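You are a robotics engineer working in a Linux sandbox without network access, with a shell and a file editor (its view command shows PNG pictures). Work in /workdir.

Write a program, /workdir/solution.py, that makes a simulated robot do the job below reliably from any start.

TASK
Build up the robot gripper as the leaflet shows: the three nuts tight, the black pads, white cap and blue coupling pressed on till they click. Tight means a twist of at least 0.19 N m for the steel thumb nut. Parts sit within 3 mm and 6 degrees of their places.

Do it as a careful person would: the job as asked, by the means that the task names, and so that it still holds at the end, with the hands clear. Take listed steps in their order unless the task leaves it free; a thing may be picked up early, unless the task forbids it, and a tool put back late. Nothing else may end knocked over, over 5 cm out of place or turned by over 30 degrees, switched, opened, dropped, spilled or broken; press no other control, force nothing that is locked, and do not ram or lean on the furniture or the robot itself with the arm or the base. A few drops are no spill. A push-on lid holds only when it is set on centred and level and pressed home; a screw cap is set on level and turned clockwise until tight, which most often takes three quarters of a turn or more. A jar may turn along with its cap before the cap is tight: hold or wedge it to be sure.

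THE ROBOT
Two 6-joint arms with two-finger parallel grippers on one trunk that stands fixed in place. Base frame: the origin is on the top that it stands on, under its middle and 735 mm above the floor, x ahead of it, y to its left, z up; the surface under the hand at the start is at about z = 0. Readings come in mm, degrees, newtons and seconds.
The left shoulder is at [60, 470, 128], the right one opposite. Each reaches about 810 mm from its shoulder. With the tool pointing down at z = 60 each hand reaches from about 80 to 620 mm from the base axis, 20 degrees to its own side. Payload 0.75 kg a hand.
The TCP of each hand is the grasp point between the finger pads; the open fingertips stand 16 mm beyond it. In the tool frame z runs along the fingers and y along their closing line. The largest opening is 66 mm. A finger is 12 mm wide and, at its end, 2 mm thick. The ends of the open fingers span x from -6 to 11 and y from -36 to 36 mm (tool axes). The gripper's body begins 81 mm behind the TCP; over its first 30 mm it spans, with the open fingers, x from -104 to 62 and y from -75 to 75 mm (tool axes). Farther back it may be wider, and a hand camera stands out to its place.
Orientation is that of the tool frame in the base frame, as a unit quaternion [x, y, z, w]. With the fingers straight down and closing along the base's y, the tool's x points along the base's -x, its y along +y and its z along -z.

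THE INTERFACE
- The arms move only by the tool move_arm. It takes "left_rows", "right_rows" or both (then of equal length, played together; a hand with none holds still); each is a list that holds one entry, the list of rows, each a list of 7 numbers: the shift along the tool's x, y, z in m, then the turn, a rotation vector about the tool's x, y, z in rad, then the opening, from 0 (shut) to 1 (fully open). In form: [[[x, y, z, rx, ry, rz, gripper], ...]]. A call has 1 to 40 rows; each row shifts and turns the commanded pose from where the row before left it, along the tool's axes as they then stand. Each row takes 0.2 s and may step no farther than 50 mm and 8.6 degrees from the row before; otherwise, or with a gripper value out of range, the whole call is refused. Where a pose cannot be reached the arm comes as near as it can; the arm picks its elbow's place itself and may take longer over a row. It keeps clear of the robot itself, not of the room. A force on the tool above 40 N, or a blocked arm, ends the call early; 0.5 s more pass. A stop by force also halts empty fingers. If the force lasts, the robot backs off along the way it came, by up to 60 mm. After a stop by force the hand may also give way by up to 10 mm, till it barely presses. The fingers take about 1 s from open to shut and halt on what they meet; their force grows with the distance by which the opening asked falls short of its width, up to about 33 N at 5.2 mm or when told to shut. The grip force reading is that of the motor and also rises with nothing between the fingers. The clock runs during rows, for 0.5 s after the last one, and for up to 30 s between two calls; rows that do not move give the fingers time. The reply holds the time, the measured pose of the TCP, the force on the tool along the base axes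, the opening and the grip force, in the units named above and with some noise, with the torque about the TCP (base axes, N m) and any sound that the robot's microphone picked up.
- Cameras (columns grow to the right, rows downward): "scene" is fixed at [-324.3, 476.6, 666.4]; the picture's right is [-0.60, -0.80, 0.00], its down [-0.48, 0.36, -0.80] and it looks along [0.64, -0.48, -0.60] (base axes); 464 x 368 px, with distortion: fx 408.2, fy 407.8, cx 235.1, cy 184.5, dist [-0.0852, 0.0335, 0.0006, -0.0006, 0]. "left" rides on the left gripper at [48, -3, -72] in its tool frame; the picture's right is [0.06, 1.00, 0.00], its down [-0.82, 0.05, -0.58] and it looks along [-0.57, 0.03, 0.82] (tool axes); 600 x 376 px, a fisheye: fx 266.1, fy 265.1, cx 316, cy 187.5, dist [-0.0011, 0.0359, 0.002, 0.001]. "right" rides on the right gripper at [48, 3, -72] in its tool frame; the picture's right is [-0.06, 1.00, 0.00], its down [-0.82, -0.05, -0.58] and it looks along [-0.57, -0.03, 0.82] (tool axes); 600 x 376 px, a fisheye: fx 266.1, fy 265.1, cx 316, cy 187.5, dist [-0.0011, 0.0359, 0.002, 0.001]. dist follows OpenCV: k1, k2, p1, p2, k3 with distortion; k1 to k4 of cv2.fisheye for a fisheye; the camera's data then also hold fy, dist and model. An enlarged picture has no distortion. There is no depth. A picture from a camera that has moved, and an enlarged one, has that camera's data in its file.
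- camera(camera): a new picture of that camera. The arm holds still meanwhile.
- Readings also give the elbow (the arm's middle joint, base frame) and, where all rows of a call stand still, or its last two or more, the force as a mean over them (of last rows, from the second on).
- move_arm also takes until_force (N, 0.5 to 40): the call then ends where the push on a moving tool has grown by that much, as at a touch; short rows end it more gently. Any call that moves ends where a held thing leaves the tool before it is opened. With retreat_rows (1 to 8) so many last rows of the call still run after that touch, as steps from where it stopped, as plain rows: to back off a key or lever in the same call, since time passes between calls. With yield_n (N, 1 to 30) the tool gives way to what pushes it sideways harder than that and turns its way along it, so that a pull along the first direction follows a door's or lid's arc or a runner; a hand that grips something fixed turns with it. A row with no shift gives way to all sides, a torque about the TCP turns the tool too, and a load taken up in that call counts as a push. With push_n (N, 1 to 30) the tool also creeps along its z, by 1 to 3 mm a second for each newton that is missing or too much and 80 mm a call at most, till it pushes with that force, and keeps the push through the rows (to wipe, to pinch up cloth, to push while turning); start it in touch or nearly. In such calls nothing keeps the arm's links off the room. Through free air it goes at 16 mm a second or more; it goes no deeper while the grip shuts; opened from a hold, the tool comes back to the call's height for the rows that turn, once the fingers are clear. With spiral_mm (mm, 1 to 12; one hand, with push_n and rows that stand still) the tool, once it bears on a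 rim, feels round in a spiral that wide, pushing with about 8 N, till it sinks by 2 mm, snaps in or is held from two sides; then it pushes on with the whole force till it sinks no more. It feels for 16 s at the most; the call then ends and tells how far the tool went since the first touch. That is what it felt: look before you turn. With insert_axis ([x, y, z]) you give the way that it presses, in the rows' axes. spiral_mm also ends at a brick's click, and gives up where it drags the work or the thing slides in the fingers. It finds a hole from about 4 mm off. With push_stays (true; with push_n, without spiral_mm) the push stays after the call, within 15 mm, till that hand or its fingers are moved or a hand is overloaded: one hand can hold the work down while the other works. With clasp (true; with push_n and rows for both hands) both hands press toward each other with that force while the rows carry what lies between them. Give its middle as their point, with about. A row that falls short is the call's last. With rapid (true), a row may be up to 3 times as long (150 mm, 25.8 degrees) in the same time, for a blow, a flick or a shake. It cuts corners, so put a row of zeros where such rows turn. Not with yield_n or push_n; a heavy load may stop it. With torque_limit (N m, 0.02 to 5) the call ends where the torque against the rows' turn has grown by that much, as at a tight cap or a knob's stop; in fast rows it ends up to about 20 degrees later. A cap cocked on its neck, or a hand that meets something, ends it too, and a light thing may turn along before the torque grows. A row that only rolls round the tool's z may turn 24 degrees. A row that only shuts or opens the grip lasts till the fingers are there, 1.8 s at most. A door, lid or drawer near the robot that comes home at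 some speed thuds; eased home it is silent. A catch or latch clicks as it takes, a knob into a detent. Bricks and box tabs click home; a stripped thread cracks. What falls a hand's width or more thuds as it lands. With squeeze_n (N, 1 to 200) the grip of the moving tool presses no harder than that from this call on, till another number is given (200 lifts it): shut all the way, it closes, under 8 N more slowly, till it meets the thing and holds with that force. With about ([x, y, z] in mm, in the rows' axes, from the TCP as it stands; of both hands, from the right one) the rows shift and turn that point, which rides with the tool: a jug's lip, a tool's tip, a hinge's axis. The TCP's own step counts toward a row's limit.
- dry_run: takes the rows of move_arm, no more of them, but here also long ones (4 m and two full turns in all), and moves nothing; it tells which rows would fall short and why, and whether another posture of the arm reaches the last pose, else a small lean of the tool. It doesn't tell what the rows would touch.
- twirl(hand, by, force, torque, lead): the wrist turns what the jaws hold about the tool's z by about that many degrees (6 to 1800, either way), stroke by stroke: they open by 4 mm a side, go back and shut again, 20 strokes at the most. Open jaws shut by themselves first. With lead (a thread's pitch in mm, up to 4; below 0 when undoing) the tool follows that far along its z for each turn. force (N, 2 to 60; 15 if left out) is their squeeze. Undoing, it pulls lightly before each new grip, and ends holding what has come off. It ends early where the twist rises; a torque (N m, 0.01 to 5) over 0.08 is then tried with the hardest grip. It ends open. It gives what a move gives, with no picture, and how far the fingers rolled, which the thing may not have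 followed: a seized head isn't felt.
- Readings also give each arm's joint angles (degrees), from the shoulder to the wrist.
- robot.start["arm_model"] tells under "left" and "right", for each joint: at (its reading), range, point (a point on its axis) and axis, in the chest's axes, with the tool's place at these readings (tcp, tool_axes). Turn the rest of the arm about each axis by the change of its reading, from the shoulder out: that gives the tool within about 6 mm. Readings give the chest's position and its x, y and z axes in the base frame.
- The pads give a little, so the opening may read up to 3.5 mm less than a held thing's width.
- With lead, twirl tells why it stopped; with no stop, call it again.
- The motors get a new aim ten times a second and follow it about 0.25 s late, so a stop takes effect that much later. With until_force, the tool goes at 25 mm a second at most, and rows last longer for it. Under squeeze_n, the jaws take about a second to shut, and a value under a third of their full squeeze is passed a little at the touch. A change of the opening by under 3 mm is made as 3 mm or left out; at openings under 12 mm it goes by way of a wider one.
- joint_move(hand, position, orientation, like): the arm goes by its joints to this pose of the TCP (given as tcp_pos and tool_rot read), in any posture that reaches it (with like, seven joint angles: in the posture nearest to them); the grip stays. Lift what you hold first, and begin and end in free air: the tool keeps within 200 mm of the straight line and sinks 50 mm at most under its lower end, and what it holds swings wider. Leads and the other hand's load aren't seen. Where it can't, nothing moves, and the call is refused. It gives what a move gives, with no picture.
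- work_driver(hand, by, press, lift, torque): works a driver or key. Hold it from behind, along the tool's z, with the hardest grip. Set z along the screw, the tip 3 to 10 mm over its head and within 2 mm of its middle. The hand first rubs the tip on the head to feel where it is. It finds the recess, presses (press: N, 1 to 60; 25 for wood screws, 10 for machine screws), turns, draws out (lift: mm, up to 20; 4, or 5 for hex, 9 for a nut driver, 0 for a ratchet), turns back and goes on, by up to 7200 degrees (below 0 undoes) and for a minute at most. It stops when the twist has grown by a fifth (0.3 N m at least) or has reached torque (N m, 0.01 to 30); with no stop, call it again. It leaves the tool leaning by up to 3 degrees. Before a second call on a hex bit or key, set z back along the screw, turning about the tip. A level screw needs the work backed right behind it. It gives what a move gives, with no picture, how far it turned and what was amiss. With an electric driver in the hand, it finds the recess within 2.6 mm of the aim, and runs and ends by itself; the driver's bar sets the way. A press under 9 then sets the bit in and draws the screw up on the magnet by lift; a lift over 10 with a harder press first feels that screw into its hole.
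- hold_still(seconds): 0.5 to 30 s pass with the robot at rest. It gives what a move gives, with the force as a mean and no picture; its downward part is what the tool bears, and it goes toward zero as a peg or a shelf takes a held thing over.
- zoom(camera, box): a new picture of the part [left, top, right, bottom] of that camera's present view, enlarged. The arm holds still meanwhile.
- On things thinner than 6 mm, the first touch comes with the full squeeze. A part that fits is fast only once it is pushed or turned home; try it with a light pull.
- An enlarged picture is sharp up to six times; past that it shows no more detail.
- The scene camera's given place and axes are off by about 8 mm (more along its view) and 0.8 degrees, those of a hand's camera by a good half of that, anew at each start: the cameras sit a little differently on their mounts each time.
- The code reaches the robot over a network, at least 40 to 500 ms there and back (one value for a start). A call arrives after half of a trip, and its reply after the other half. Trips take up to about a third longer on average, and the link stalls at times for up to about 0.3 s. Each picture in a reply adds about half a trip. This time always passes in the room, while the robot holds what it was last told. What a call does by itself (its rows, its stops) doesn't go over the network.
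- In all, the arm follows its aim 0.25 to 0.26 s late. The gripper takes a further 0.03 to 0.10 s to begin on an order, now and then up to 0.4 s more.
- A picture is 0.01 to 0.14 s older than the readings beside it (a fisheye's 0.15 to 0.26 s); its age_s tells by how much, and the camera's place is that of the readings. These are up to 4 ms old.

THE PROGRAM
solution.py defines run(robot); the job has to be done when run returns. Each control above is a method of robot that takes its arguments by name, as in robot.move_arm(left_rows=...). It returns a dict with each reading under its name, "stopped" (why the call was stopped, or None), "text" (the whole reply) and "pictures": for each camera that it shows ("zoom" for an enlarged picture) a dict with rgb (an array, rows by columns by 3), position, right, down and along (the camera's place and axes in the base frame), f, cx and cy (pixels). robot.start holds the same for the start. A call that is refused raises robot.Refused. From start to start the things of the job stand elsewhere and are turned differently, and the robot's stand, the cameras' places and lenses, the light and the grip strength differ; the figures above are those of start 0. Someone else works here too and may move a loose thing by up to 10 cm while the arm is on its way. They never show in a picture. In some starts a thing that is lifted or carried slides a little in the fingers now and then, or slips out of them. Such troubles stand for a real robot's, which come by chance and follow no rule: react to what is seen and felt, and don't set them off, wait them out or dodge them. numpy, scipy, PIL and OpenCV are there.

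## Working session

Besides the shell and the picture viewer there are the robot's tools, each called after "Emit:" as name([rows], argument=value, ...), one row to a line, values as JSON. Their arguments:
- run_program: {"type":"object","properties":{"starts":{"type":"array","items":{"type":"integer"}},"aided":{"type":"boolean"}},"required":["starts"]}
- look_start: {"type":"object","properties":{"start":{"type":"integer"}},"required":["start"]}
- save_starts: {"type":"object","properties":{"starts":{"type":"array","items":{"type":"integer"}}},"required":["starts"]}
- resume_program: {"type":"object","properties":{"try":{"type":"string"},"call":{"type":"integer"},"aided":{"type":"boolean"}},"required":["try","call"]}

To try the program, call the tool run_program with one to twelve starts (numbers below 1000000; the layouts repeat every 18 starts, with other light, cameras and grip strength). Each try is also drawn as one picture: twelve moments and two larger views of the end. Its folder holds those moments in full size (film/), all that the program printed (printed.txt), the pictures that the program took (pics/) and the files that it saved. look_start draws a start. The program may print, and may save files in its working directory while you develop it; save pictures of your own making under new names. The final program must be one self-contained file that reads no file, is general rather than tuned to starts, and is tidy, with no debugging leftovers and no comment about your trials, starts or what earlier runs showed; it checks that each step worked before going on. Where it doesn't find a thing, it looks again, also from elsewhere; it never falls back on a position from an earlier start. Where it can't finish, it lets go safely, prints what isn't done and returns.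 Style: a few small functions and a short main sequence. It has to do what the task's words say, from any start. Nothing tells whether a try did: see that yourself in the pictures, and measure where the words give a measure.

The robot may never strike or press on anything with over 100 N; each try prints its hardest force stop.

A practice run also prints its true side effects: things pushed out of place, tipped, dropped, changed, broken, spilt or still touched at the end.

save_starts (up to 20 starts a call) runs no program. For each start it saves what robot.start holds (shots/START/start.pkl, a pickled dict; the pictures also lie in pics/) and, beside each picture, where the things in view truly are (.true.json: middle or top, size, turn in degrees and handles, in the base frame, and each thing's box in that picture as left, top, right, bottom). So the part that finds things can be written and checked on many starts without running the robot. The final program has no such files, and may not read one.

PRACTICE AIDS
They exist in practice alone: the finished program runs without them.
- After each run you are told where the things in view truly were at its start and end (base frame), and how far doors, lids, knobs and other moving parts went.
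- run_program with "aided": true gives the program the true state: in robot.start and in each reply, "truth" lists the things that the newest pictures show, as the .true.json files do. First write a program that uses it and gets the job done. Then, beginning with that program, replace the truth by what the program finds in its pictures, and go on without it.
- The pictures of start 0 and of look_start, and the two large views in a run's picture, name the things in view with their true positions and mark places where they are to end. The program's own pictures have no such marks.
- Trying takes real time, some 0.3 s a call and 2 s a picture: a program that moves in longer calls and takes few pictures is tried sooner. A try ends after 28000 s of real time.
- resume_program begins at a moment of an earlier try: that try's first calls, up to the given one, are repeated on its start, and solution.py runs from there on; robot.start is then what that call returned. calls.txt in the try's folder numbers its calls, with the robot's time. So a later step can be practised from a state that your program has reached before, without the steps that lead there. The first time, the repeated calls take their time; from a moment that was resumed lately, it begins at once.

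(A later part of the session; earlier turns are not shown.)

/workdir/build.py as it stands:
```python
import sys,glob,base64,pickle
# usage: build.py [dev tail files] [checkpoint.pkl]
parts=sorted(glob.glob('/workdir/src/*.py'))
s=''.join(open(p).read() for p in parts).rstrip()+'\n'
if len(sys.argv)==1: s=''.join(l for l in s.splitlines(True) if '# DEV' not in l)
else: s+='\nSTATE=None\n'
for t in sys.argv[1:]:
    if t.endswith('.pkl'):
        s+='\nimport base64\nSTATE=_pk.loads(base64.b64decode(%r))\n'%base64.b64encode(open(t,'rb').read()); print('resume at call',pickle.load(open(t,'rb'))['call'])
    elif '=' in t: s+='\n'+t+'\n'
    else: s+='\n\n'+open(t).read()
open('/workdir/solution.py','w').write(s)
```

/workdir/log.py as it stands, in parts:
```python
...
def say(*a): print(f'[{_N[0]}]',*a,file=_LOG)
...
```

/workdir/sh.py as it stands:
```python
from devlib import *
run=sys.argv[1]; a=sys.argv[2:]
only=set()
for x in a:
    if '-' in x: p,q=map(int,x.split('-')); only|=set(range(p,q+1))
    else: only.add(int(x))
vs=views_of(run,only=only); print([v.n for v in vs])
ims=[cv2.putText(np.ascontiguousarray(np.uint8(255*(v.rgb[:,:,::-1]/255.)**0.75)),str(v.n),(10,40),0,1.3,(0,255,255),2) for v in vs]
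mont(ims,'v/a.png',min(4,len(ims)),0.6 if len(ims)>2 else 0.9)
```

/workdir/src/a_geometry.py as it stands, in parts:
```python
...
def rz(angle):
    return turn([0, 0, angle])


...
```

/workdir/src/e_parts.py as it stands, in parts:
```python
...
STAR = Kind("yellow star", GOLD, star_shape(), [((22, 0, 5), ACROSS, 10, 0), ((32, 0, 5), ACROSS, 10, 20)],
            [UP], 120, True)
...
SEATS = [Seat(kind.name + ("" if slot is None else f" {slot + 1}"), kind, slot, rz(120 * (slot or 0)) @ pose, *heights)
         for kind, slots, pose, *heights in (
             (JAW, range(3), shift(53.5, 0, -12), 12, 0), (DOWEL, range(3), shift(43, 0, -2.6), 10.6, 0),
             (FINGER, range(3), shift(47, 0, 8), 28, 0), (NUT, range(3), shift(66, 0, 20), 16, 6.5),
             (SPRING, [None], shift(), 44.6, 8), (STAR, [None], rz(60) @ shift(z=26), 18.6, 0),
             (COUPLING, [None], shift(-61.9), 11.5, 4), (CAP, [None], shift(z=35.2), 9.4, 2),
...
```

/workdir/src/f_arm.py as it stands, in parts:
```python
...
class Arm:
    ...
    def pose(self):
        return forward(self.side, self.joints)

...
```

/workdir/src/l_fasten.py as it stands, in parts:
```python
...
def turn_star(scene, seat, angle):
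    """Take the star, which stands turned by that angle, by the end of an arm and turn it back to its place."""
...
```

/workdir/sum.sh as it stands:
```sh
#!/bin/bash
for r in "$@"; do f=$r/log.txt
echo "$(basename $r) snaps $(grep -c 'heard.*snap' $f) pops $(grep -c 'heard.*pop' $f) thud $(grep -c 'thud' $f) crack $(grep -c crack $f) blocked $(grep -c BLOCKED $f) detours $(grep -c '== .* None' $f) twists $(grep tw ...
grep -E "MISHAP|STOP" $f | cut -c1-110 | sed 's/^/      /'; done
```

```bash
cd /workdir && cat > x14.py <<'E'
# turn the star on purpose a few times, to try the correction
_square=square_star
def square_star(scene):
    ok=_square(scene); say('SQUARE',ok)
    seat=next(s for s in SEATS if s.kind is STAR)
    for a in TURNS:
        turn_star(scene,seat._replace(pose=seat.pose@rz(a)),-a); say('TURNED',a)
        ok=_square(scene); say('SQUARE',ok)
    return ok
TURNS=(8,22,-25)
E
python3 build.py log.py x14.py runs/042_start91/ck_19.pkl
```

```text
resume at call 1179
```

Emit:
resume_program(try="042_start91", call=1179)

```text
start 91: the program ran to its end; ended at 2611 s after 88 calls; force stops 0; side effects: none; picture: runs/044_start91/film.png
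truly, at the start (base frame, mm): base jaw middle [374.0, 138.0, 24.0], turned 76.0 degrees; brass dowel middle [416.0, -14.0, 11.0], turned 96.0 degrees; gripper finger middle [328.0, 225.0, 8.0], turned 81.0 degrees; base jaw middle [195.0, 94.0, 24.0], turned -116.0 degrees; brass dowel middle [290.0, 85.0, 11.0], turned -114.0 degrees; gripper finger middle [221.0, 199.0, 8.0], turned 132.0 degrees; base jaw middle [79.0, 256.0, 24.0], turned 28.0 degrees; brass dowel middle [260.0, -126.0, 11.0], turned 5.0 degrees; gripper finger middle [168.0, 299.0, 8.0], turned 1.0 degrees; ejector spring middle [354.0, 46.0, 13.0], turned -131.0 degrees; ejector star middle [429.0, 311.0, 4.0], turned -175.0 degrees; steel thumb nut middle [475.0, -195.0, 8.0], turned 110.0 degrees; grip pad middle [358.0, -191.0, 8.0], turned 89.0 degrees; steel thumb nut middle [449.0, -309.0, 8.0], turned -88.0 degrees; grip pad middle [199.0, -336.0, 8.0], turned 120.0 degrees; steel thumb nut middle [183.0, -70.0, 8.0], turned 154.0 degrees
truly, at the end (base frame, mm): base jaw middle [258.0, 26.0, 70.0], turned 121.0 degrees; brass dowel middle [328.0, -20.0, 66.0], turned 84.0 degrees; gripper finger middle [332.0, -20.0, 73.0], turned 2.0 degrees; base jaw middle [339.0, -20.0, 70.0], turned 1.0 degrees; brass dowel middle [264.0, 17.0, 66.0], turned 110.0 degrees; gripper finger middle [262.0, 20.0, 73.0], turned 121.0 degrees; base jaw middle [258.0, -67.0, 70.0], turned -121.0 degrees; brass dowel middle [264.0, -57.0, 66.0], turned -15.0 degrees; gripper finger middle [261.0, -61.0, 73.0], turned -121.0 degrees; ejector spring middle [286.0, -21.0, 71.0], turned -66.0 degrees; ejector star middle [289.0, -27.0, 88.0], turned 29.0 degrees; steel thumb nut middle [351.0, -20.0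, 85.0], turned 97.0 degrees; grip pad middle [311.0, -21.0, 91.0], turned -23.0 degrees; steel thumb nut middle [252.0, 37.0, 85.0], turned -42.0 degrees; grip pad middle [272.0, -43.0, 91.0], turned -135.0 degrees; steel thumb nut middle [252.0, -77.0, 85.0], turned -11.0 degrees
The gripper is built up.
```

```bash
cd /workdir; grep -E "star|SQUARE|TURNED|STOP|MISHAP|TEXT" runs/044_start91/log.txt | cut -c1-120; python3 sh.py 044_start91 1179-1300
```

```text
[1181]     star [  0.15  -0.33  -0.21   0.13   0.1  -12.27] 0.88
[1192]     star [ 0.23 -0.03  0.12 -0.64  0.46 -0.  ] 0.91
[1192] SQUARE True
[1200] TURNED 8
[1202]     star [ 0.21  0.07 -0.24 -0.08  0.54  7.56] 0.89
[1212]     star [ 0.08  0.25 -0.19 -0.5   0.1  -0.04] 0.9
[1212] SQUARE True
[1220] TURNED 22
[1222]     star [ 0.4  -0.14  0.02  0.65  0.32 16.28] 0.89
[1232]     star [ 0.02  0.21 -0.05 -0.64 -0.58 -0.46] 0.91
[1232] SQUARE True
[1239] TURNED -25
[1241]     star [  0.46   0.05   0.2    0.54   0.41 -21.67] 0.88
[1255]     star [ 0.31  0.3   0.3  -0.2   0.29 -4.15] 0.91
[1265]     star [-0.18 -0.18 -0.21  0.02 -0.02 -0.98] 0.9
[1265] SQUARE True
[1181, 1192, 1202, 1212, 1222, 1232, 1241, 1255, 1265]
```

View /workdir/v/a.png

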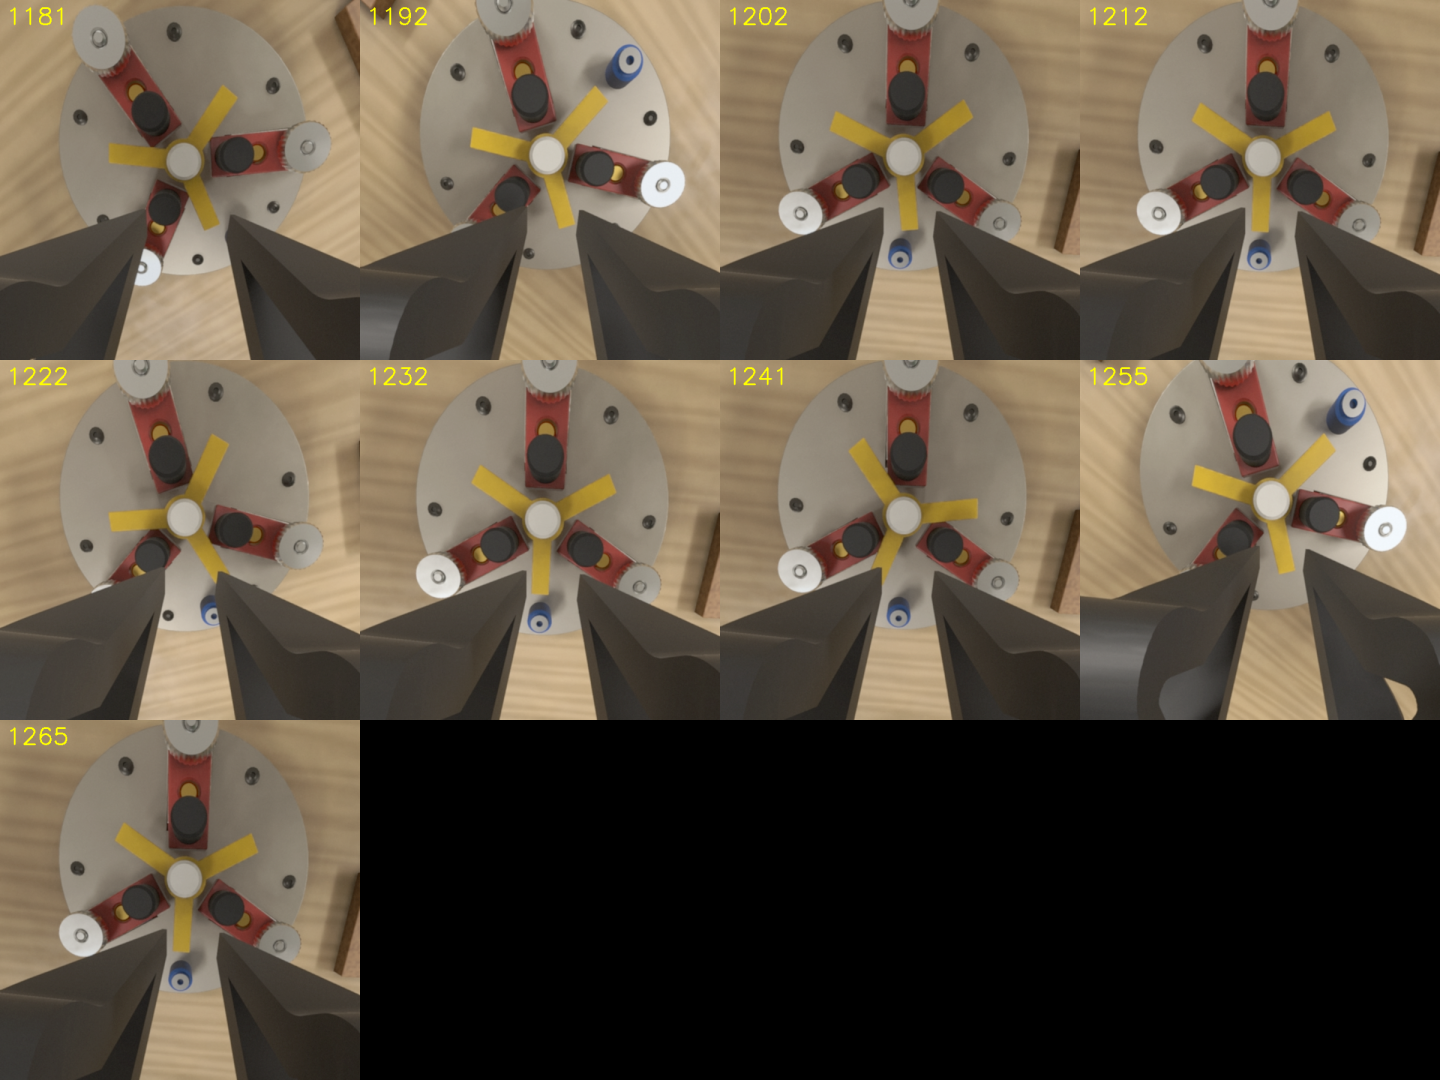

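```bash
cd /workdir && python3 build.py log.py LIMIT=2100 && python3 -c "import ast;ast.parse(open('solution.py').read())" && cp -r src src_bak13
```

```text
(no output)
```

Emit:
run_program(starts=[81,94,99,100,101,102,103,104,105,106,107,117])

```text
start 81: the program ran to its end; ended at 2196 s after 1104 calls; force stops 0; side effects: none; picture: runs/045_start81/film.png
truly, at the start (base frame, mm): base jaw middle [423.0, 244.0, 24.0], turned 108.0 degrees; brass dowel middle [397.0, -14.0, 11.0], turned -92.0 degrees; gripper finger middle [145.0, -53.0, 8.0], turned 85.0 degrees; base jaw middle [368.0, 144.0, 24.0], turned 127.0 degrees; brass dowel middle [284.0, -422.0, 11.0], turned -172.0 degrees; gripper finger middle [201.0, -120.0, 8.0], turned 172.0 degrees; base jaw middle [316.0, 291.0, 24.0], turned -89.0 degrees; brass dowel middle [382.0, -296.0, 11.0], turned -128.0 degrees; gripper finger middle [428.0, 88.0, 8.0], turned 84.0 degrees; ejector spring middle [342.0, -278.0, 13.0], turned 128.0 degrees; ejector star middle [249.0, 130.0, 4.0], turned 95.0 degrees; steel thumb nut middle [158.0, -263.0, 8.0], turned 4.0 degrees; grip pad middle [331.0, -393.0, 8.0], turned 61.0 degrees; steel thumb nut middle [171.0, -411.0, 8.0], turned -80.0 degrees; grip pad middle [347.0, 75.0, 8.0], turned -11.0 degrees; steel thumb nut middle [446.0, -290.0, 8.0], turned -161.0 degrees
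truly, at the end (base frame, mm): base jaw middle [339.0, -20.0, 70.0], turned 0.0 degrees; brass dowel middle [328.0, -20.0, 66.0], turned -155.0 degrees; gripper finger middle [261.0, -60.0, 73.0], turned -119.0 degrees; base jaw middle [258.0, 27.0, 70.0], turned 121.0 degrees; brass dowel middle [263.0, 18.0, 66.0], turned -83.0 degrees; gripper finger middle [332.0, -20.0, 73.0], turned 0.0 degrees; base jaw middle [258.0, -66.0, 70.0], turned -120.0 degrees; brass dowel middle [263.0, -57.0, 66.0], turned -99.0 degrees; gripper finger middle [261.0, 21.0, 73.0], turned 120.0 degrees; ejector spring middle [286.0, -19.0, 71.0], turned 166.0 degrees; ejector star middle [289.0, -27.0, 88.0], turned 31.0 degrees; steel thumb nut middle [252.0, -77.0, 85.0], turned -10.0 degrees; grip pad middle [271.0, 3.0, 91.0], turned -59.0 degrees; steel thumb nut middle [252.0, 37.0, 85.0], turned 172.0 degrees; grip pad middle [311.0, -20.0, 91.0], turned 54.0 degrees; steel thumb nut middle [351.0, -20.0, 85.0], turned -149.0 degrees
The gripper is built up.

start 94: the program ran to its end; ended at 2154 s after 1121 calls; force stops 0; side effects: none; picture: runs/045_start94/film.png
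truly, at the start (base frame, mm): base jaw middle [382.0, -40.0, 24.0], turned 63.0 degrees; brass dowel middle [399.0, -261.0, 11.0], turned -153.0 degrees; gripper finger middle [380.0, -132.0, 8.0], turned 21.0 degrees; base jaw middle [159.0, 98.0, 24.0], turned -41.0 degrees; brass dowel middle [284.0, -359.0, 11.0], turned 117.0 degrees; gripper finger middle [273.0, 240.0, 8.0], turned -91.0 degrees; base jaw middle [339.0, 229.0, 24.0], turned -23.0 degrees; brass dowel middle [189.0, -324.0, 11.0], turned 39.0 degrees; gripper finger middle [427.0, 147.0, 8.0], turned 100.0 degrees; ejector spring middle [348.0, -197.0, 13.0], turned 88.0 degrees; ejector star middle [317.0, 138.0, 4.0], turned -12.0 degrees; steel thumb nut middle [446.0, -151.0, 8.0], turned 96.0 degrees; grip pad middle [443.0, -63.0, 8.0], turned -27.0 degrees; steel thumb nut middle [259.0, -115.0, 8.0], turned -28.0 degrees; grip pad middle [439.0, 9.0, 8.0], turned 155.0 degrees; steel thumb nut middle [154.0, -253.0, 8.0], turned 0.0 degrees
truly, at the end (base frame, mm): base jaw middle [258.0, -67.0, 70.0], turned -121.0 degrees; brass dowel middle [263.0, 17.0, 66.0], turned -84.0 degrees; gripper finger middle [332.0, -20.0, 73.0], turned 0.0 degrees; base jaw middle [258.0, 27.0, 70.0], turned 120.0 degrees; brass dowel middle [264.0, -57.0, 66.0], turned 143.0 degrees; gripper finger middle [261.0, -61.0, 73.0], turned -121.0 degrees; base jaw middle [339.0, -20.0, 70.0], turned -1.0 degrees; brass dowel middle [328.0, -20.0, 66.0], turned 7.0 degrees; gripper finger middle [261.0, 21.0, 73.0], turned 119.0 degrees; ejector spring middle [286.0, -19.0, 71.0], turned 80.0 degrees; ejector star middle [277.0, -20.0, 88.0], turned -91.0 degrees; steel thumb nut middle [351.0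, -20.0, 85.0], turned 95.0 degrees; grip pad middle [271.0, 2.0, 91.0], turned 125.0 degrees; steel thumb nut middle [252.0, -77.0, 85.0], turned -45.0 degrees; grip pad middle [272.0, -43.0, 91.0], turned -146.0 degrees; steel thumb nut middle [252.0, 37.0, 85.0], turned -20.0 degrees
The gripper is built up.

start 99: the program crashed; ended at 1068 s after 459 calls; force stops 0; side effects: none; picture: runs/045_start99/film.png
truly, at the start (base frame, mm): base jaw middle [423.0, 244.0, 24.0], turned 108.0 degrees; brass dowel middle [397.0, -15.0, 11.0], turned -93.0 degrees; gripper finger middle [145.0, -54.0, 8.0], turned 85.0 degrees; base jaw middle [368.0, 144.0, 24.0], turned 127.0 degrees; brass dowel middle [284.0, -422.0, 11.0], turned -172.0 degrees; gripper finger middle [201.0, -120.0, 8.0], turned 172.0 degrees; base jaw middle [316.0, 291.0, 24.0], turned -89.0 degrees; brass dowel middle [382.0, -296.0, 11.0], turned -128.0 degrees; gripper finger middle [428.0, 88.0, 8.0], turned 84.0 degrees; ejector spring middle [342.0, -278.0, 13.0], turned 128.0 degrees; ejector star middle [249.0, 130.0, 4.0], turned 95.0 degrees; steel thumb nut middle [158.0, -263.0, 8.0], turned 4.0 degrees; grip pad middle [330.0, -393.0, 8.0], turned 61.0 degrees; steel thumb nut middle [171.0, -411.0, 8.0], turned -80.0 degrees; grip pad middle [347.0, 75.0, 8.0], turned -11.0 degrees; steel thumb nut middle [446.0, -290.0, 8.0], turned -161.0 degrees
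truly, at the end (base frame, mm): base jaw middle [339.0, -20.0, 70.0], turned -1.0 degrees; brass dowel middle [328.0, -20.0, 66.0], turned 98.0 degrees; gripper finger middle [261.0, -60.0, 74.0], turned -120.0 degrees; base jaw middle [258.0, 27.0, 70.0], turned 119.0 degrees; gripper finger middle [333.0, -20.0, 73.0], turned 0.0 degrees; base jaw middle [258.0, -67.0, 70.0], turned -120.0 degrees; brass dowel middle [263.0, -57.0, 66.0], turned -98.0 degrees; gripper finger middle [261.0, 21.0, 74.0], turned 118.0 degrees; ejector spring middle [342.0, -278.0, 13.0], turned 128.0 degrees; ejector star middle [249.0, 130.0, 4.0], turned 95.0 degrees; steel thumb nut middle [158.0, -263.0, 8.0], turned 4.0 degrees; grip pad middle [330.0, -393.0, 8.0], turned 61.0 degrees; steel thumb nut middle [171.0, -411.0, 8.0], turned -80.0 degrees; grip pad middle [347.0, 75.0, 8.0], turned -11.0 degrees; steel thumb nut middle [351.0, -20.0, 85.0], turned -148.0 degrees; grip pad middle [364.0, -125.0, 8.0], turned -85.0 degrees
Traceback (most recent call last):
  File "solution.py", line 2033, in run
    if all(do_step(scene, kind) for kind in KINDS) and not square_star(scene):
       ~~~^^^^^^^^^^^^^^^^^^^^^^^^^^^^^^^^^^^^^^^^
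  File "solution.py", line 2033, in <genexpr>
    if all(do_step(scene, kind) for kind in KINDS) and not square_star(scene):
           ~~~~~~~^^^^^^^^^^^^^
  File "solution.py", line 1997, in do_step
    carry_out(scene, job)
    ~~~~~~~~~^^^^^^^^^^^^
  File "solution.py", line 1947, in carry_out
    as_expected = np.abs((thing.pose @ thing.kind.alike - job.thing.pose)[:, 2, 2]).min() < 0.7
                                       ^^^^^^^^^^^^^^^^
AttributeError: 'NoneType' object has no attribute 'alike'

start 100: the program ran to its end; ended at 2464 s after 1141 calls; force stops 0; side effects: none; picture: runs/045_start100/film.png
truly, at the start (base frame, mm): base jaw middle [351.0, -111.0, 24.0], turned -138.0 degrees; brass dowel middle [384.0, 43.0, 11.0], turned -168.0 degrees; gripper finger middle [232.0, 112.0, 8.0], turned 85.0 degrees; base jaw middle [229.0, 318.0, 24.0], turned -156.0 degrees; brass dowel middle [87.0, -171.0, 11.0], turned 144.0 degrees; gripper finger middle [156.0, 210.0, 8.0], turned 134.0 degrees; base jaw middle [141.0, 134.0, 24.0], turned -9.0 degrees; brass dowel middle [432.0, -314.0, 11.0], turned -128.0 degrees; gripper finger middle [307.0, 277.0, 8.0], turned 90.0 degrees; ejector spring middle [319.0, 112.0, 13.0], turned -10.0 degrees; ejector star middle [506.0, 242.0, 4.0], turned 53.0 degrees; steel thumb nut middle [311.0, -364.0, 8.0], turned 83.0 degrees; grip pad middle [152.0, 55.0, 8.0], turned -29.0 degrees; steel thumb nut middle [198.0, -121.0, 8.0], turned -30.0 degrees; grip pad middle [380.0, -245.0, 8.0], turned 72.0 degrees; steel thumb nut middle [390.0, -306.0, 8.0], turned 13.0 degrees
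truly, at the end (base frame, mm): base jaw middle [258.0, -67.0, 70.0], turned -121.0 degrees; brass dowel middle [263.0, 17.0, 66.0], turned 177.0 degrees; gripper finger middle [261.0, -61.0, 73.0], turned -120.0 degrees; base jaw middle [339.0, -20.0, 70.0], turned 0.0 degrees; brass dowel middle [263.0, -57.0, 66.0], turned 113.0 degrees; gripper finger middle [261.0, 20.0, 73.0], turned 119.0 degrees; base jaw middle [258.0, 26.0, 70.0], turned 120.0 degrees; brass dowel middle [328.0, -20.0, 66.0], turned -128.0 degrees; gripper finger middle [332.0, -20.0, 73.0], turned -1.0 degrees; ejector spring middle [284.0, -19.0, 71.0], turned -20.0 degrees; ejector star middle [277.0, -20.0, 88.0], turned -90.0 degrees; steel thumb nut middle [252.0, 37.0, 85.0], turned 108.0 degrees; grip pad middle [271.0, 2.0, 91.0], turned 76.0 degrees; steel thumb nut middle [351.0, -20.0, 85.0], turned -63.0 degrees; grip pad middle [272.0, -43.0, 91.0], turned -136.0 degrees; steel thumb nut middle [252.0, -77.0, 85.0], turned 22.0 degrees
Setback with a red finger: something holds the hand back
The gripper is built up.

start 101: the program ran to its end; ended at 2592 s after 1089 calls; force stops 0; side effects: none; picture: runs/045_start101/film.png
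truly, at the start (base frame, mm): base jaw middle [279.0, 130.0, 24.0], turned -126.0 degrees; brass dowel middle [274.0, 68.0, 11.0], turned -60.0 degrees; gripper finger middle [438.0, 189.0, 8.0], turned -168.0 degrees; base jaw middle [119.0, 216.0, 24.0], turned 81.0 degrees; gripper finger middle [337.0, 176.0, 8.0], turned 91.0 degrees; base jaw middle [154.0, 109.0, 24.0], turned 129.0 degrees; brass dowel middle [172.0, 47.0, 5.0], turned -4.0 degrees; gripper finger middle [200.0, 311.0, 8.0], turned 158.0 degrees; ejector spring middle [466.0, -211.0, 13.0], turned 62.0 degrees; ejector star middle [152.0, 27.0, 4.0], turned 88.0 degrees; steel thumb nut middle [456.0, -413.0, 8.0], turned 1.0 degrees; grip pad middle [268.0, -127.0, 8.0], turned 134.0 degrees; steel thumb nut middle [193.0, -110.0, 8.0], turned -104.0 degrees; grip pad middle [421.0, -13.0, 8.0], turned -90.0 degrees; steel thumb nut middle [352.0, -99.0, 8.0], turned -62.0 degrees; grip pad middle [220.0, -366.0, 8.0], turned -118.0 degrees
truly, at the end (base frame, mm): base jaw middle [258.0, -67.0, 70.0], turned -121.0 degrees; brass dowel middle [264.0, 17.0, 66.0], turned 165.0 degrees; gripper finger middle [262.0, -61.0, 73.0], turned -121.0 degrees; base jaw middle [339.0, -20.0, 70.0], turned 0.0 degrees; brass dowel middle [264.0, -57.0, 66.0], turned 90.0 degrees; gripper finger middle [262.0, 20.0, 73.0], turned 120.0 degrees; base jaw middle [258.0, 27.0, 70.0], turned 120.0 degrees; brass dowel middle [328.0, -20.0, 66.0], turned 88.0 degrees; gripper finger middle [333.0, -20.0, 73.0], turned 1.0 degrees; ejector spring middle [285.0, -20.0, 71.0], turned 143.0 degrees; ejector star middle [289.0, -27.0, 88.0], turned 30.0 degrees; steel thumb nut middle [252.0, 37.0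, 85.0], turned 45.0 degrees; grip pad middle [272.0, 2.0, 91.0], turned 153.0 degrees; steel thumb nut middle [351.0, -20.0, 85.0], turned -120.0 degrees; grip pad middle [312.0, -20.0, 91.0], turned 32.0 degrees; steel thumb nut middle [252.0, -77.0, 85.0], turned 27.0 degrees
The gripper is built up.

start 102: the program ran to its end; ended at 2290 s after 1121 calls; force stops 0; side effects: none; picture: runs/045_start102/film.png
truly, at the start (base frame, mm): base jaw middle [281.0, 109.0, 24.0], turned 43.0 degrees; brass dowel middle [363.0, -258.0, 11.0], turned 133.0 degrees; gripper finger middle [74.0, 268.0, 8.0], turned 172.0 degrees; base jaw middle [180.0, 12.0, 24.0], turned -85.0 degrees; brass dowel middle [308.0, -328.0, 11.0], turned 156.0 degrees; gripper finger middle [157.0, 89.0, 8.0], turned -114.0 degrees; base jaw middle [271.0, 284.0, 24.0], turned -105.0 degrees; brass dowel middle [118.0, -36.0, 11.0], turned -163.0 degrees; gripper finger middle [326.0, 211.0, 8.0], turned 73.0 degrees; ejector spring middle [337.0, -110.0, 13.0], turned -45.0 degrees; ejector star middle [397.0, 98.0, 4.0], turned 70.0 degrees; steel thumb nut middle [139.0, -281.0, 8.0], turned 39.0 degrees; grip pad middle [391.0, -184.0, 8.0], turned -17.0 degrees; steel thumb nut middle [490.0, -236.0, 8.0], turned 82.0 degrees; grip pad middle [437.0, -114.0, 8.0], turned 91.0 degrees; steel thumb nut middle [394.0, -121.0, 8.0], turned 160.0 degrees
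truly, at the end (base frame, mm): base jaw middle [258.0, 26.0, 70.0], turned 119.0 degrees; brass dowel middle [328.0, -20.0, 66.0], turned 120.0 degrees; gripper finger middle [332.0, -20.0, 73.0], turned -2.0 degrees; base jaw middle [258.0, -67.0, 70.0], turned -121.0 degrees; brass dowel middle [263.0, -57.0, 66.0], turned -174.0 degrees; gripper finger middle [261.0, -61.0, 73.0], turned -118.0 degrees; base jaw middle [339.0, -20.0, 70.0], turned -1.0 degrees; brass dowel middle [263.0, 17.0, 66.0], turned -134.0 degrees; gripper finger middle [261.0, 20.0, 73.0], turned 119.0 degrees; ejector spring middle [284.0, -21.0, 71.0], turned 61.0 degrees; ejector star middle [289.0, -27.0, 88.0], turned 30.0 degrees; steel thumb nut middle [252.0, 37.0, 85.0], turned 37.0 degrees; grip pad middle [271.0, 2.0, 91.0], turned 155.0 degrees; steel thumb nut middle [351.0, -20.0, 85.0], turned 96.0 degrees; grip pad middle [311.0, -19.0, 91.0], turned -32.0 degrees; steel thumb nut middle [252.0, -77.0, 85.0], turned 156.0 degrees
Setback with a red finger: the fingers have not closed on the part
The gripper is built up.

start 103: the program ran to its end; ended at 2642 s after 1125 calls; force stops 0; side effects: none; picture: runs/045_start103/film.png
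truly, at the start (base frame, mm): base jaw middle [56.0, 77.0, 24.0], turned 175.0 degrees; brass dowel middle [425.0, -283.0, 11.0], turned 95.0 degrees; gripper finger middle [188.0, 312.0, 8.0], turned -166.0 degrees; base jaw middle [313.0, 141.0, 24.0], turned 158.0 degrees; brass dowel middle [178.0, 64.0, 11.0], turned -31.0 degrees; gripper finger middle [297.0, 73.0, 8.0], turned 19.0 degrees; base jaw middle [438.0, 128.0, 24.0], turned -94.0 degrees; brass dowel middle [149.0, -279.0, 11.0], turned 10.0 degrees; gripper finger middle [407.0, 19.0, 8.0], turned -160.0 degrees; ejector spring middle [325.0, -423.0, 13.0], turned -91.0 degrees; ejector star middle [458.0, 268.0, 4.0], turned 50.0 degrees; steel thumb nut middle [547.0, -309.0, 8.0], turned 80.0 degrees; grip pad middle [445.0, -214.0, 8.0], turned -31.0 degrees; steel thumb nut middle [311.0, -127.0, 8.0], turned -111.0 degrees; grip pad middle [376.0, -400.0, 8.0], turned -106.0 degrees; steel thumb nut middle [406.0, -47.0, 8.0], turned -106.0 degrees
truly, at the end (base frame, mm): base jaw middle [258.0, -67.0, 70.0], turned -121.0 degrees; brass dowel middle [264.0, 17.0, 66.0], turned -175.0 degrees; gripper finger middle [262.0, 20.0, 73.0], turned 120.0 degrees; base jaw middle [258.0, 26.0, 70.0], turned 120.0 degrees; brass dowel middle [264.0, -58.0, 66.0], turned -46.0 degrees; gripper finger middle [262.0, -61.0, 73.0], turned -122.0 degrees; base jaw middle [339.0, -20.0, 70.0], turned -1.0 degrees; brass dowel middle [328.0, -20.0, 66.0], turned -36.0 degrees; gripper finger middle [332.0, -20.0, 73.0], turned -1.0 degrees; ejector spring middle [285.0, -21.0, 71.0], turned -44.0 degrees; ejector star middle [277.0, -20.0, 88.0], turned -91.0 degrees; steel thumb nut middle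 [252.0, 37.0, 85.0], turned -54.0 degrees; grip pad middle [272.0, 2.0, 91.0], turned 138.0 degrees; steel thumb nut middle [252.0, -77.0, 85.0], turned 3.0 degrees; grip pad middle [311.0, -20.0, 91.0], turned 178.0 degrees; steel thumb nut middle [351.0, -20.0, 85.0], turned -74.0 degrees
Setback with a base jaw: stopped in row 5 (left hand): the held thing left the tool; the commanded pose is now the measured one
The gripper is built up.

start 104: the program ran to its end; ended at 2442 s after 1026 calls; force stops 0; side effects: none; picture: runs/045_start104/film.png
truly, at the start (base frame, mm): base jaw middle [182.0, -41.0, 24.0], turned -46.0 degrees; brass dowel middle [458.0, 13.0, 11.0], turned -7.0 degrees; gripper finger middle [336.0, 188.0, 8.0], turned 89.0 degrees; base jaw middle [193.0, 232.0, 24.0], turned -32.0 degrees; brass dowel middle [396.0, -180.0, 11.0], turned -140.0 degrees; gripper finger middle [188.0, 316.0, 8.0], turned -139.0 degrees; base jaw middle [237.0, 115.0, 24.0], turned 118.0 degrees; brass dowel middle [63.0, -153.0, 11.0], turned 144.0 degrees; gripper finger middle [330.0, 115.0, 8.0], turned 11.0 degrees; ejector spring middle [478.0, -38.0, 13.0], turned 45.0 degrees; ejector star middle [436.0, 90.0, 4.0], turned -17.0 degrees; steel thumb nut middle [270.0, -376.0, 8.0], turned -120.0 degrees; grip pad middle [404.0, 69.0, 8.0], turned 34.0 degrees; steel thumb nut middle [164.0, -240.0, 8.0], turned 179.0 degrees; grip pad middle [168.0, 60.0, 8.0], turned 70.0 degrees; steel thumb nut middle [236.0, -122.0, 8.0], turned -34.0 degrees
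truly, at the end (base frame, mm): base jaw middle [258.0, -67.0, 70.0], turned -121.0 degrees; brass dowel middle [328.0, -20.0, 66.0], turned -9.0 degrees; gripper finger middle [262.0, 20.0, 73.0], turned 118.0 degrees; base jaw middle [339.0, -20.0, 70.0], turned -1.0 degrees; brass dowel middle [263.0, 17.0, 66.0], turned -81.0 degrees; gripper finger middle [261.0, -61.0, 73.0], turned -120.0 degrees; base jaw middle [258.0, 27.0, 70.0], turned 119.0 degrees; brass dowel middle [263.0, -57.0, 66.0], turned 114.0 degrees; gripper finger middle [332.0, -20.0, 73.0], turned -1.0 degrees; ejector spring middle [285.0, -19.0, 71.0], turned 101.0 degrees; ejector star middle [277.0, -20.0, 88.0], turned -91.0 degrees; steel thumb nut middle [252.0, -77.0, 85.0], turned -104.0 degrees; grip pad middle [272.0, 2.0, 91.0], turned 101.0 degrees; steel thumb nut middle [351.0, -20.0, 85.0], turned 149.0 degrees; grip pad middle [272.0, -43.0, 91.0], turned 57.0 degrees; steel thumb nut middle [252.0, 37.0, 85.0], turned -38.0 degrees
Setback with a base jaw: stopped in row 20 (left hand): the held thing left the tool; the commanded pose is now the measured one
The gripper is built up.

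start 105: the program ran to its end; ended at 2350 s after 1059 calls; force stops 0; side effects: none; picture: runs/045_start105/film.png
truly, at the start (base frame, mm): base jaw middle [147.0, -77.0, 24.0], turned -86.0 degrees; brass dowel middle [227.0, 196.0, 11.0], turned 20.0 degrees; gripper finger middle [138.0, 356.0, 8.0], turned 163.0 degrees; base jaw middle [85.0, 281.0, 24.0], turned -124.0 degrees; brass dowel middle [236.0, -342.0, 11.0], turned -164.0 degrees; gripper finger middle [263.0, 219.0, 8.0], turned 90.0 degrees; base jaw middle [116.0, 48.0, 24.0], turned 7.0 degrees; brass dowel middle [266.0, -87.0, 11.0], turned -42.0 degrees; gripper finger middle [61.0, 110.0, 8.0], turned 30.0 degrees; ejector spring middle [383.0, -100.0, 13.0], turned 149.0 degrees; ejector star middle [346.0, 240.0, 4.0], turned 131.0 degrees; steel thumb nut middle [416.0, -215.0, 8.0], turned 118.0 degrees; grip pad middle [442.0, 162.0, 8.0], turned -88.0 degrees; steel thumb nut middle [395.0, 112.0, 8.0], turned 74.0 degrees; grip pad middle [414.0, -154.0, 8.0], turned 166.0 degrees; steel thumb nut middle [355.0, -40.0, 8.0], turned 71.0 degrees
truly, at the end (base frame, mm): base jaw middle [258.0, -17.0, 70.0], turned -120.0 degrees; brass dowel middle [264.0, 67.0, 66.0], turned 23.0 degrees; gripper finger middle [262.0, -11.0, 73.0], turned -120.0 degrees; base jaw middle [339.0, 30.0, 70.0], turned 0.0 degrees; brass dowel middle [328.0, 30.0, 66.0], turned 2.0 degrees; gripper finger middle [262.0, 71.0, 73.0], turned 120.0 degrees; base jaw middle [258.0, 77.0, 70.0], turned 120.0 degrees; brass dowel middle [264.0, -7.0, 66.0], turned -41.0 degrees; gripper finger middle [333.0, 30.0, 73.0], turned 0.0 degrees; ejector spring middle [284.0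, 29.0, 71.0], turned 160.0 degrees; ejector star middle [289.0, 37.0, 88.0], turned 151.0 degrees; steel thumb nut middle [252.0, -27.0, 85.0], turned 132.0 degrees; grip pad middle [272.0, 53.0, 91.0], turned 145.0 degrees; steel thumb nut middle [351.0, 30.0, 85.0], turned 42.0 degrees; grip pad middle [312.0, 30.0, 91.0], turned -63.0 degrees; steel thumb nut middle [252.0, 87.0, 85.0], turned 126.0 degrees
Setback with a thumb nut: the part does not show under the fingers
The gripper is built up.

start 106: the program ran to its end; ended at 2074 s after 1086 calls; force stops 0; side effects: none; picture: runs/045_start106/film.png
truly, at the start (base frame, mm): base jaw middle [294.0, 226.0, 24.0], turned -156.0 degrees; brass dowel middle [153.0, -49.0, 11.0], turned 53.0 degrees; gripper finger middle [273.0, -121.0, 8.0], turned -28.0 degrees; base jaw middle [409.0, 229.0, 24.0], turned 118.0 degrees; brass dowel middle [440.0, -182.0, 11.0], turned -153.0 degrees; gripper finger middle [366.0, -144.0, 8.0], turned 116.0 degrees; base jaw middle [413.0, 104.0, 24.0], turned 150.0 degrees; brass dowel middle [186.0, -66.0, 11.0], turned 71.0 degrees; gripper finger middle [208.0, 80.0, 8.0], turned 132.0 degrees; ejector spring middle [98.0, -168.0, 13.0], turned -49.0 degrees; ejector star middle [70.0, 296.0, 4.0], turned -83.0 degrees; steel thumb nut middle [452.0, -251.0, 8.0], turned 116.0 degrees; grip pad middle [404.0, -63.0, 8.0], turned -56.0 degrees; steel thumb nut middle [88.0, -254.0, 8.0], turned -128.0 degrees; grip pad middle [136.0, 4.0, 8.0], turned -103.0 degrees; steel thumb nut middle [336.0, -344.0, 8.0], turned 32.0 degrees
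truly, at the end (base frame, mm): base jaw middle [258.0, -67.0, 70.0], turned -120.0 degrees; brass dowel middle [263.0, -57.0, 66.0], turned 39.0 degrees; gripper finger middle [261.0, -61.0, 73.0], turned -119.0 degrees; base jaw middle [339.0, -20.0, 70.0], turned 0.0 degrees; brass dowel middle [263.0, 17.0, 66.0], turned -91.0 degrees; gripper finger middle [332.0, -21.0, 73.0], turned 1.0 degrees; base jaw middle [258.0, 26.0, 70.0], turned 119.0 degrees; brass dowel middle [328.0, -20.0, 66.0], turned 55.0 degrees; gripper finger middle [261.0, 20.0, 73.0], turned 118.0 degrees; ejector spring middle [285.0, -21.0, 71.0], turned -95.0 degrees; ejector star middle [289.0, -14.0, 88.0], turned 150.0 degrees; steel thumb nut middle [351.0, -20.0, 85.0], turned 162.0 degrees; grip pad middle [271.0, -43.0, 91.0], turned -77.0 degrees; steel thumb nut middle [252.0, 37.0, 85.0], turned -163.0 degrees; grip pad middle [311.0, -21.0, 91.0], turned 48.0 degrees; steel thumb nut middle [252.0, -77.0, 85.0], turned 47.0 degrees
Setback with a red finger: the fingers have not got round the part
The gripper is built up.

start 107: the program ran to its end; ended at 2012 s after 1006 calls; force stops 0; side effects: none; picture: runs/045_start107/film.png
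truly, at the start (base frame, mm): base jaw middle [332.0, 303.0, 24.0], turned -4.0 degrees; brass dowel middle [271.0, -121.0, 11.0], turned -139.0 degrees; gripper finger middle [205.0, 131.0, 8.0], turned 103.0 degrees; base jaw middle [93.0, -13.0, 24.0], turned -71.0 degrees; brass dowel middle [399.0, -302.0, 11.0], turned -96.0 degrees; gripper finger middle [390.0, 55.0, 8.0], turned 151.0 degrees; base jaw middle [165.0, 35.0, 24.0], turned 176.0 degrees; brass dowel middle [390.0, -246.0, 11.0], turned -76.0 degrees; gripper finger middle [208.0, 301.0, 8.0], turned -147.0 degrees; ejector spring middle [190.0, -65.0, 13.0], turned -17.0 degrees; ejector star middle [346.0, 174.0, 4.0], turned 9.0 degrees; steel thumb nut middle [430.0, -135.0, 8.0], turned 12.0 degrees; grip pad middle [471.0, -348.0, 8.0], turned -106.0 degrees; steel thumb nut middle [140.0, -126.0, 8.0], turned 12.0 degrees; grip pad middle [274.0, -352.0, 8.0], turned 122.0 degrees; steel thumb nut middle [49.0, -291.0, 8.0], turned -21.0 degrees
truly, at the end (base frame, mm): base jaw middle [339.0, -20.0, 70.0], turned -1.0 degrees; brass dowel middle [328.0, -20.0, 66.0], turned -37.0 degrees; gripper finger middle [332.0, -20.0, 73.0], turned 0.0 degrees; base jaw middle [258.0, -67.0, 70.0], turned -121.0 degrees; brass dowel middle [263.0, 17.0, 66.0], turned -22.0 degrees; gripper finger middle [261.0, -61.0, 73.0], turned -121.0 degrees; base jaw middle [258.0, 27.0, 70.0], turned 120.0 degrees; brass dowel middle [264.0, -57.0, 66.0], turned -46.0 degrees; gripper finger middle [261.0, 21.0, 73.0], turned 121.0 degrees; ejector spring middle [286.0, -20.0, 71.0], turned -167.0 degrees; ejector star middle [277.0, -20.0, 88.0], turned -90.0 degrees; steel thumb nut middle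 [252.0, -77.0, 85.0], turned 14.0 degrees; grip pad middle [272.0, -43.0, 91.0], turned -151.0 degrees; steel thumb nut middle [351.0, -20.0, 85.0], turned -17.0 degrees; grip pad middle [311.0, -20.0, 91.0], turned -179.0 degrees; steel thumb nut middle [252.0, 37.0, 85.0], turned -22.0 degrees
The gripper is built up.

start 117: the program ran to its end; ended at 2776 s after 1338 calls; force stops 0; side effects: none; picture: runs/045_start117/film.png
truly, at the start (base frame, mm): base jaw middle [423.0, 244.0, 24.0], turned 108.0 degrees; brass dowel middle [397.0, -15.0, 11.0], turned -93.0 degrees; gripper finger middle [145.0, -54.0, 8.0], turned 85.0 degrees; base jaw middle [368.0, 144.0, 24.0], turned 127.0 degrees; brass dowel middle [284.0, -422.0, 11.0], turned -172.0 degrees; gripper finger middle [201.0, -120.0, 8.0], turned 172.0 degrees; base jaw middle [316.0, 291.0, 24.0], turned -89.0 degrees; brass dowel middle [382.0, -296.0, 11.0], turned -128.0 degrees; gripper finger middle [428.0, 88.0, 8.0], turned 84.0 degrees; ejector spring middle [342.0, -278.0, 13.0], turned 128.0 degrees; ejector star middle [249.0, 130.0, 4.0], turned 95.0 degrees; steel thumb nut middle [158.0, -263.0, 8.0], turned 4.0 degrees; grip pad middle [330.0, -393.0, 8.0], turned 61.0 degrees; steel thumb nut middle [171.0, -411.0, 8.0], turned -80.0 degrees; grip pad middle [347.0, 75.0, 8.0], turned -11.0 degrees; steel thumb nut middle [446.0, -290.0, 8.0], turned -161.0 degrees
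truly, at the end (base frame, mm): base jaw middle [258.0, -67.0, 70.0], turned -121.0 degrees; brass dowel middle [328.0, -20.0, 66.0], turned 89.0 degrees; gripper finger middle [261.0, 21.0, 73.0], turned 120.0 degrees; base jaw middle [258.0, 26.0, 70.0], turned 119.0 degrees; brass dowel middle [263.0, 17.0, 66.0], turned -84.0 degrees; gripper finger middle [333.0, -20.0, 73.0], turned 0.0 degrees; base jaw middle [339.0, -20.0, 70.0], turned -1.0 degrees; brass dowel middle [264.0, -57.0, 66.0], turned -128.0 degrees; gripper finger middle [261.0, -61.0, 73.0], turned -122.0 degrees; ejector spring middle [286.0, -19.0, 71.0], turned 176.0 degrees; ejector star middle [289.0, -27.0, 88.0], turned 30.0 degrees; steel thumb nut middle [252.0, -77.0, 85.0], turned -12.0 degrees; grip pad middle [312.0, -20.0, 91.0], turned 178.0 degrees; steel thumb nut middle [252.0, 37.0, 85.0], turned -50.0 degrees; grip pad middle [272.0, 2.0, 91.0], turned 100.0 degrees; steel thumb nut middle [351.0, -20.0, 85.0], turned -149.0 degrees
Setback with a base jaw: stopped in row 5 (left hand): the held thing left the tool; the commanded pose is now the measured one
Setback with a base jaw: the part does not show in its seat
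Setback with a base jaw: something holds the hand back
Setback with a base jaw: the part sits badly in the fingers
Setback with a base jaw: the part does not show under the fingers
Setback with a base jaw: stopped in row 7 (right hand): the held thing left the tool; the commanded pose is now the measured one
Setback with a thumb nut: the part does not show under the fingers
The gripper is built up.
```

```bash
cd /workdir; ./sum.sh runs/045_*; grep -h -E "votes|  star " runs/045_*/log.txt | cut -c1-90 | paste - - | head -12; tail -22 runs/045_start99/log.txt | cut -c1-160
```

```text
045_start100 snaps 5 pops 0 thud 0 crack 0 blocked 0 detours 0 twists 0.18 0.32 0.22 0.38 0.22 0.32 
      [341] MISHAP something holds the hand back
045_start101 snaps 5 pops 0 thud 0 crack 0 blocked 2 detours 2 twists 0.29 0.31 0.3 
045_start102 snaps 5 pops 0 thud 0 crack 0 blocked 0 detours 1 twists 0.33 0.31 0.29 0.29 
      [300] MISHAP the fingers have not closed on the part
045_start103 snaps 5 pops 0 thud 0 crack 0 blocked 2 detours 4 twists 0.29 0.27 0.26 0.3 
      [83] STOP move_arm stopped in row 5 (left hand): the held thing left the tool; the commanded pose is now the m
      [83] MISHAP stopped in row 5 (left hand): the held thing left the tool; the commanded pose is now the measured
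045_start104 snaps 5 pops 0 thud 0 crack 0 blocked 1 detours 2 twists 0.3 0.29 0.27 0.3 
      [117] STOP move_arm stopped in row 20 (left hand): the held thing left the tool; the commanded pose is now the
      [117] MISHAP stopped in row 20 (left hand): the held thing left the tool; the commanded pose is now the measur
      [461] STOP move_arm stopped in row 22 (right hand): the torque grew by the amount asked; the commanded pose is
045_start105 snaps 5 pops 0 thud 0 crack 0 blocked 0 detours 2 twists 0.32 0.31 0.2 0.29 
      [625] MISHAP the part does not show under the fingers
045_start106 snaps 5 pops 0 thud 0 crack 0 blocked 3 detours 2 twists 0.29 0.31 0.32 
      [335] MISHAP the fingers have not got round the part
045_start107 snaps 5 pops 0 thud 0 crack 0 blocked 0 detours 2 twists 0.29 0.29 0.29 
045_start117 snaps 5 pops 0 thud 0 crack 0 blocked 3 detours 6 twists 0.29 0.3 0.31 
      [104] STOP move_arm stopped in row 5 (left hand): the held thing left the tool; the commanded pose is now the 
      [104] MISHAP stopped in row 5 (left hand): the held thing left the tool; the commanded pose is now the measure
      [114] MISHAP the part does not show in its seat
      [144] MISHAP something holds the hand back
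      [147] MISHAP the part sits badly in the fingers
      [258] MISHAP the part does not show under the fingers
      [298] STOP move_arm stopped in row 7 (right hand): the held thing left the tool; the commanded pose is now the
      [298] MISHAP stopped in row 7 (right hand): the held thing left the tool; the commanded pose is now the measur
      [874] MISHAP the part does not show under the fingers
045_start81 snaps 5 pops 0 thud 0 crack 0 blocked 4 detours 3 twists 0.23 0.31 0.3 0.29 
045_start94 snaps 5 pops 0 thud 0 crack 0 blocked 0 detours 5 twists 0.29 0.23 0.19 0.22 0.23 0.32 
045_start99 snaps 0 pops 0 thud 0 crack 0 blocked 0 detours 0 twists 0.31 
[71] votes [ 329.68 -362.2  -375.94]	[1139]     star [-0.25 -0.47  0.59 -0.52 -0.38 -0.27] 0.88
[69] votes [ 298.2  -338.34 -367.04]	[1087]     star [-0.11 -0.22  0.67 -0.23 -0.4  -0.56] 0.92
[71] votes [ 323.66 -363.53 -369.96]	[1119]     star [-0.15  0.2   0.44 -0.69  0.23 -0.39] 0.88
[71] votes [ 343.47 -342.47 -354.82]	[1123]     star [-0.27 -0.18  0.45  0.1  -0.05 -0.98] 0.91
[71] votes [ 360.06 -376.58 -387.75]	[1024]     star [-0.3  -0.37  0.64  0.79 -0.63 -0.95] 0.88
[67] votes [ 300.02 -317.42 -325.66]	[1048]     star [-0.05  0.91  0.17 -0.33 -0.04 -8.8 ] 0.91
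[1057]     star [-0.25  0.84  0.46 -0.32 -0.01  0.37] 0.89	[67] votes [ 295.03 -327.21 -331.42]
[1084]     star [-0.17 -0.63  0.6  -0.37 -0.56 -0.16] 0.89	[69] votes [ 349.69 -338.22 -350.52]
[1004]     star [-0.41 -0.22 -0.05 -0.28  0.34  0.11] 0.89	[67] votes [ 319.55 -326.06 -337.6 ]
[1336]     star [ 0.35 -0.15  0.39  0.11 -0.47  0.26] 0.88	[67] votes [ 290.13 -324.08 -335.13]
[1102]     star [-0.13 -0.12  0.59 -0.03  0.61  0.68] 0.9	[71] votes [ 285.98 -354.04 -348.12]
[1119]     star [-0.57  0.03  0.24 -0.11 -0.73 -0.81] 0.92	[69] votes [ 338.38 -349.91 -360.94]
[401]       reach [-0.9   0.37  1.18] 0.5
[402]       reach [-0.61  0.04 -0.57] 0.32
[402]     nut at 2.9
[410]     body [ 0.46  0.27  0.08 -0.05 -0.02  0.08] 0.85
[410]     inspect [-0.24  0.04  2.26  0.21 -0.34  0.  ] 0.8 0.84 25
[410]     regrip [-0.3  -0.91 10.27]
[411]       reach [ 0.33 -0.55  1.23] 0.26
[411]     nut at 2.12
[419]     body [-0.43 -0.27  0.53  0.08  0.06 -0.04] 0.84
[419]     inspect [-0.11  0.08  1.18  0.19 -0.31  0.  ] 0.83 0.84 26
[419]     regrip [ 0.11 -0.45  8.36]
[420]       reach [ 0.42 -0.5   0.39] 0.14
[420]     nut at 1.23
[452]     twist 33 [0.07 0.06 0.07 0.05 0.11 0.14 0.09 0.13 0.15 0.17 0.16 0.2  0.21 0.26 0.23 0.28 0.31 0.33] 0.31 1.9 24.3 [-0.48 -0.2  -1.44]
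[456]     body [ 0.29  0.42  0.7  -0.01  0.02 -0.18] 0.85
[456]     inspect [-0.28 -0.24  0.33 -0.07 -0.11  0.  ] 0.71 0.89 22
[456]     record base jaw 1 [ 0.84  0.96  0.   -0.01  0.   -0.38] 0.77
[456]     record brass dowel 1 [ 0.6  -0.24  0.   -0.   -0.    0.07] 0.0
[456]     record red finger 1 [ 0.79  0.29 -0.02  0.01  0.    0.14] 0.9
[456]     record thumb nut 1 [ 0.48 -0.13  0.    0.   -0.    0.95] 0.7
[456] CHECKPOINT 10 t 757.8 1057.7 cpu 151 mem 219 10:34:09
[456] == thumb nut thumb nut 2 left 0 [364.71 508.22   7.61]
```

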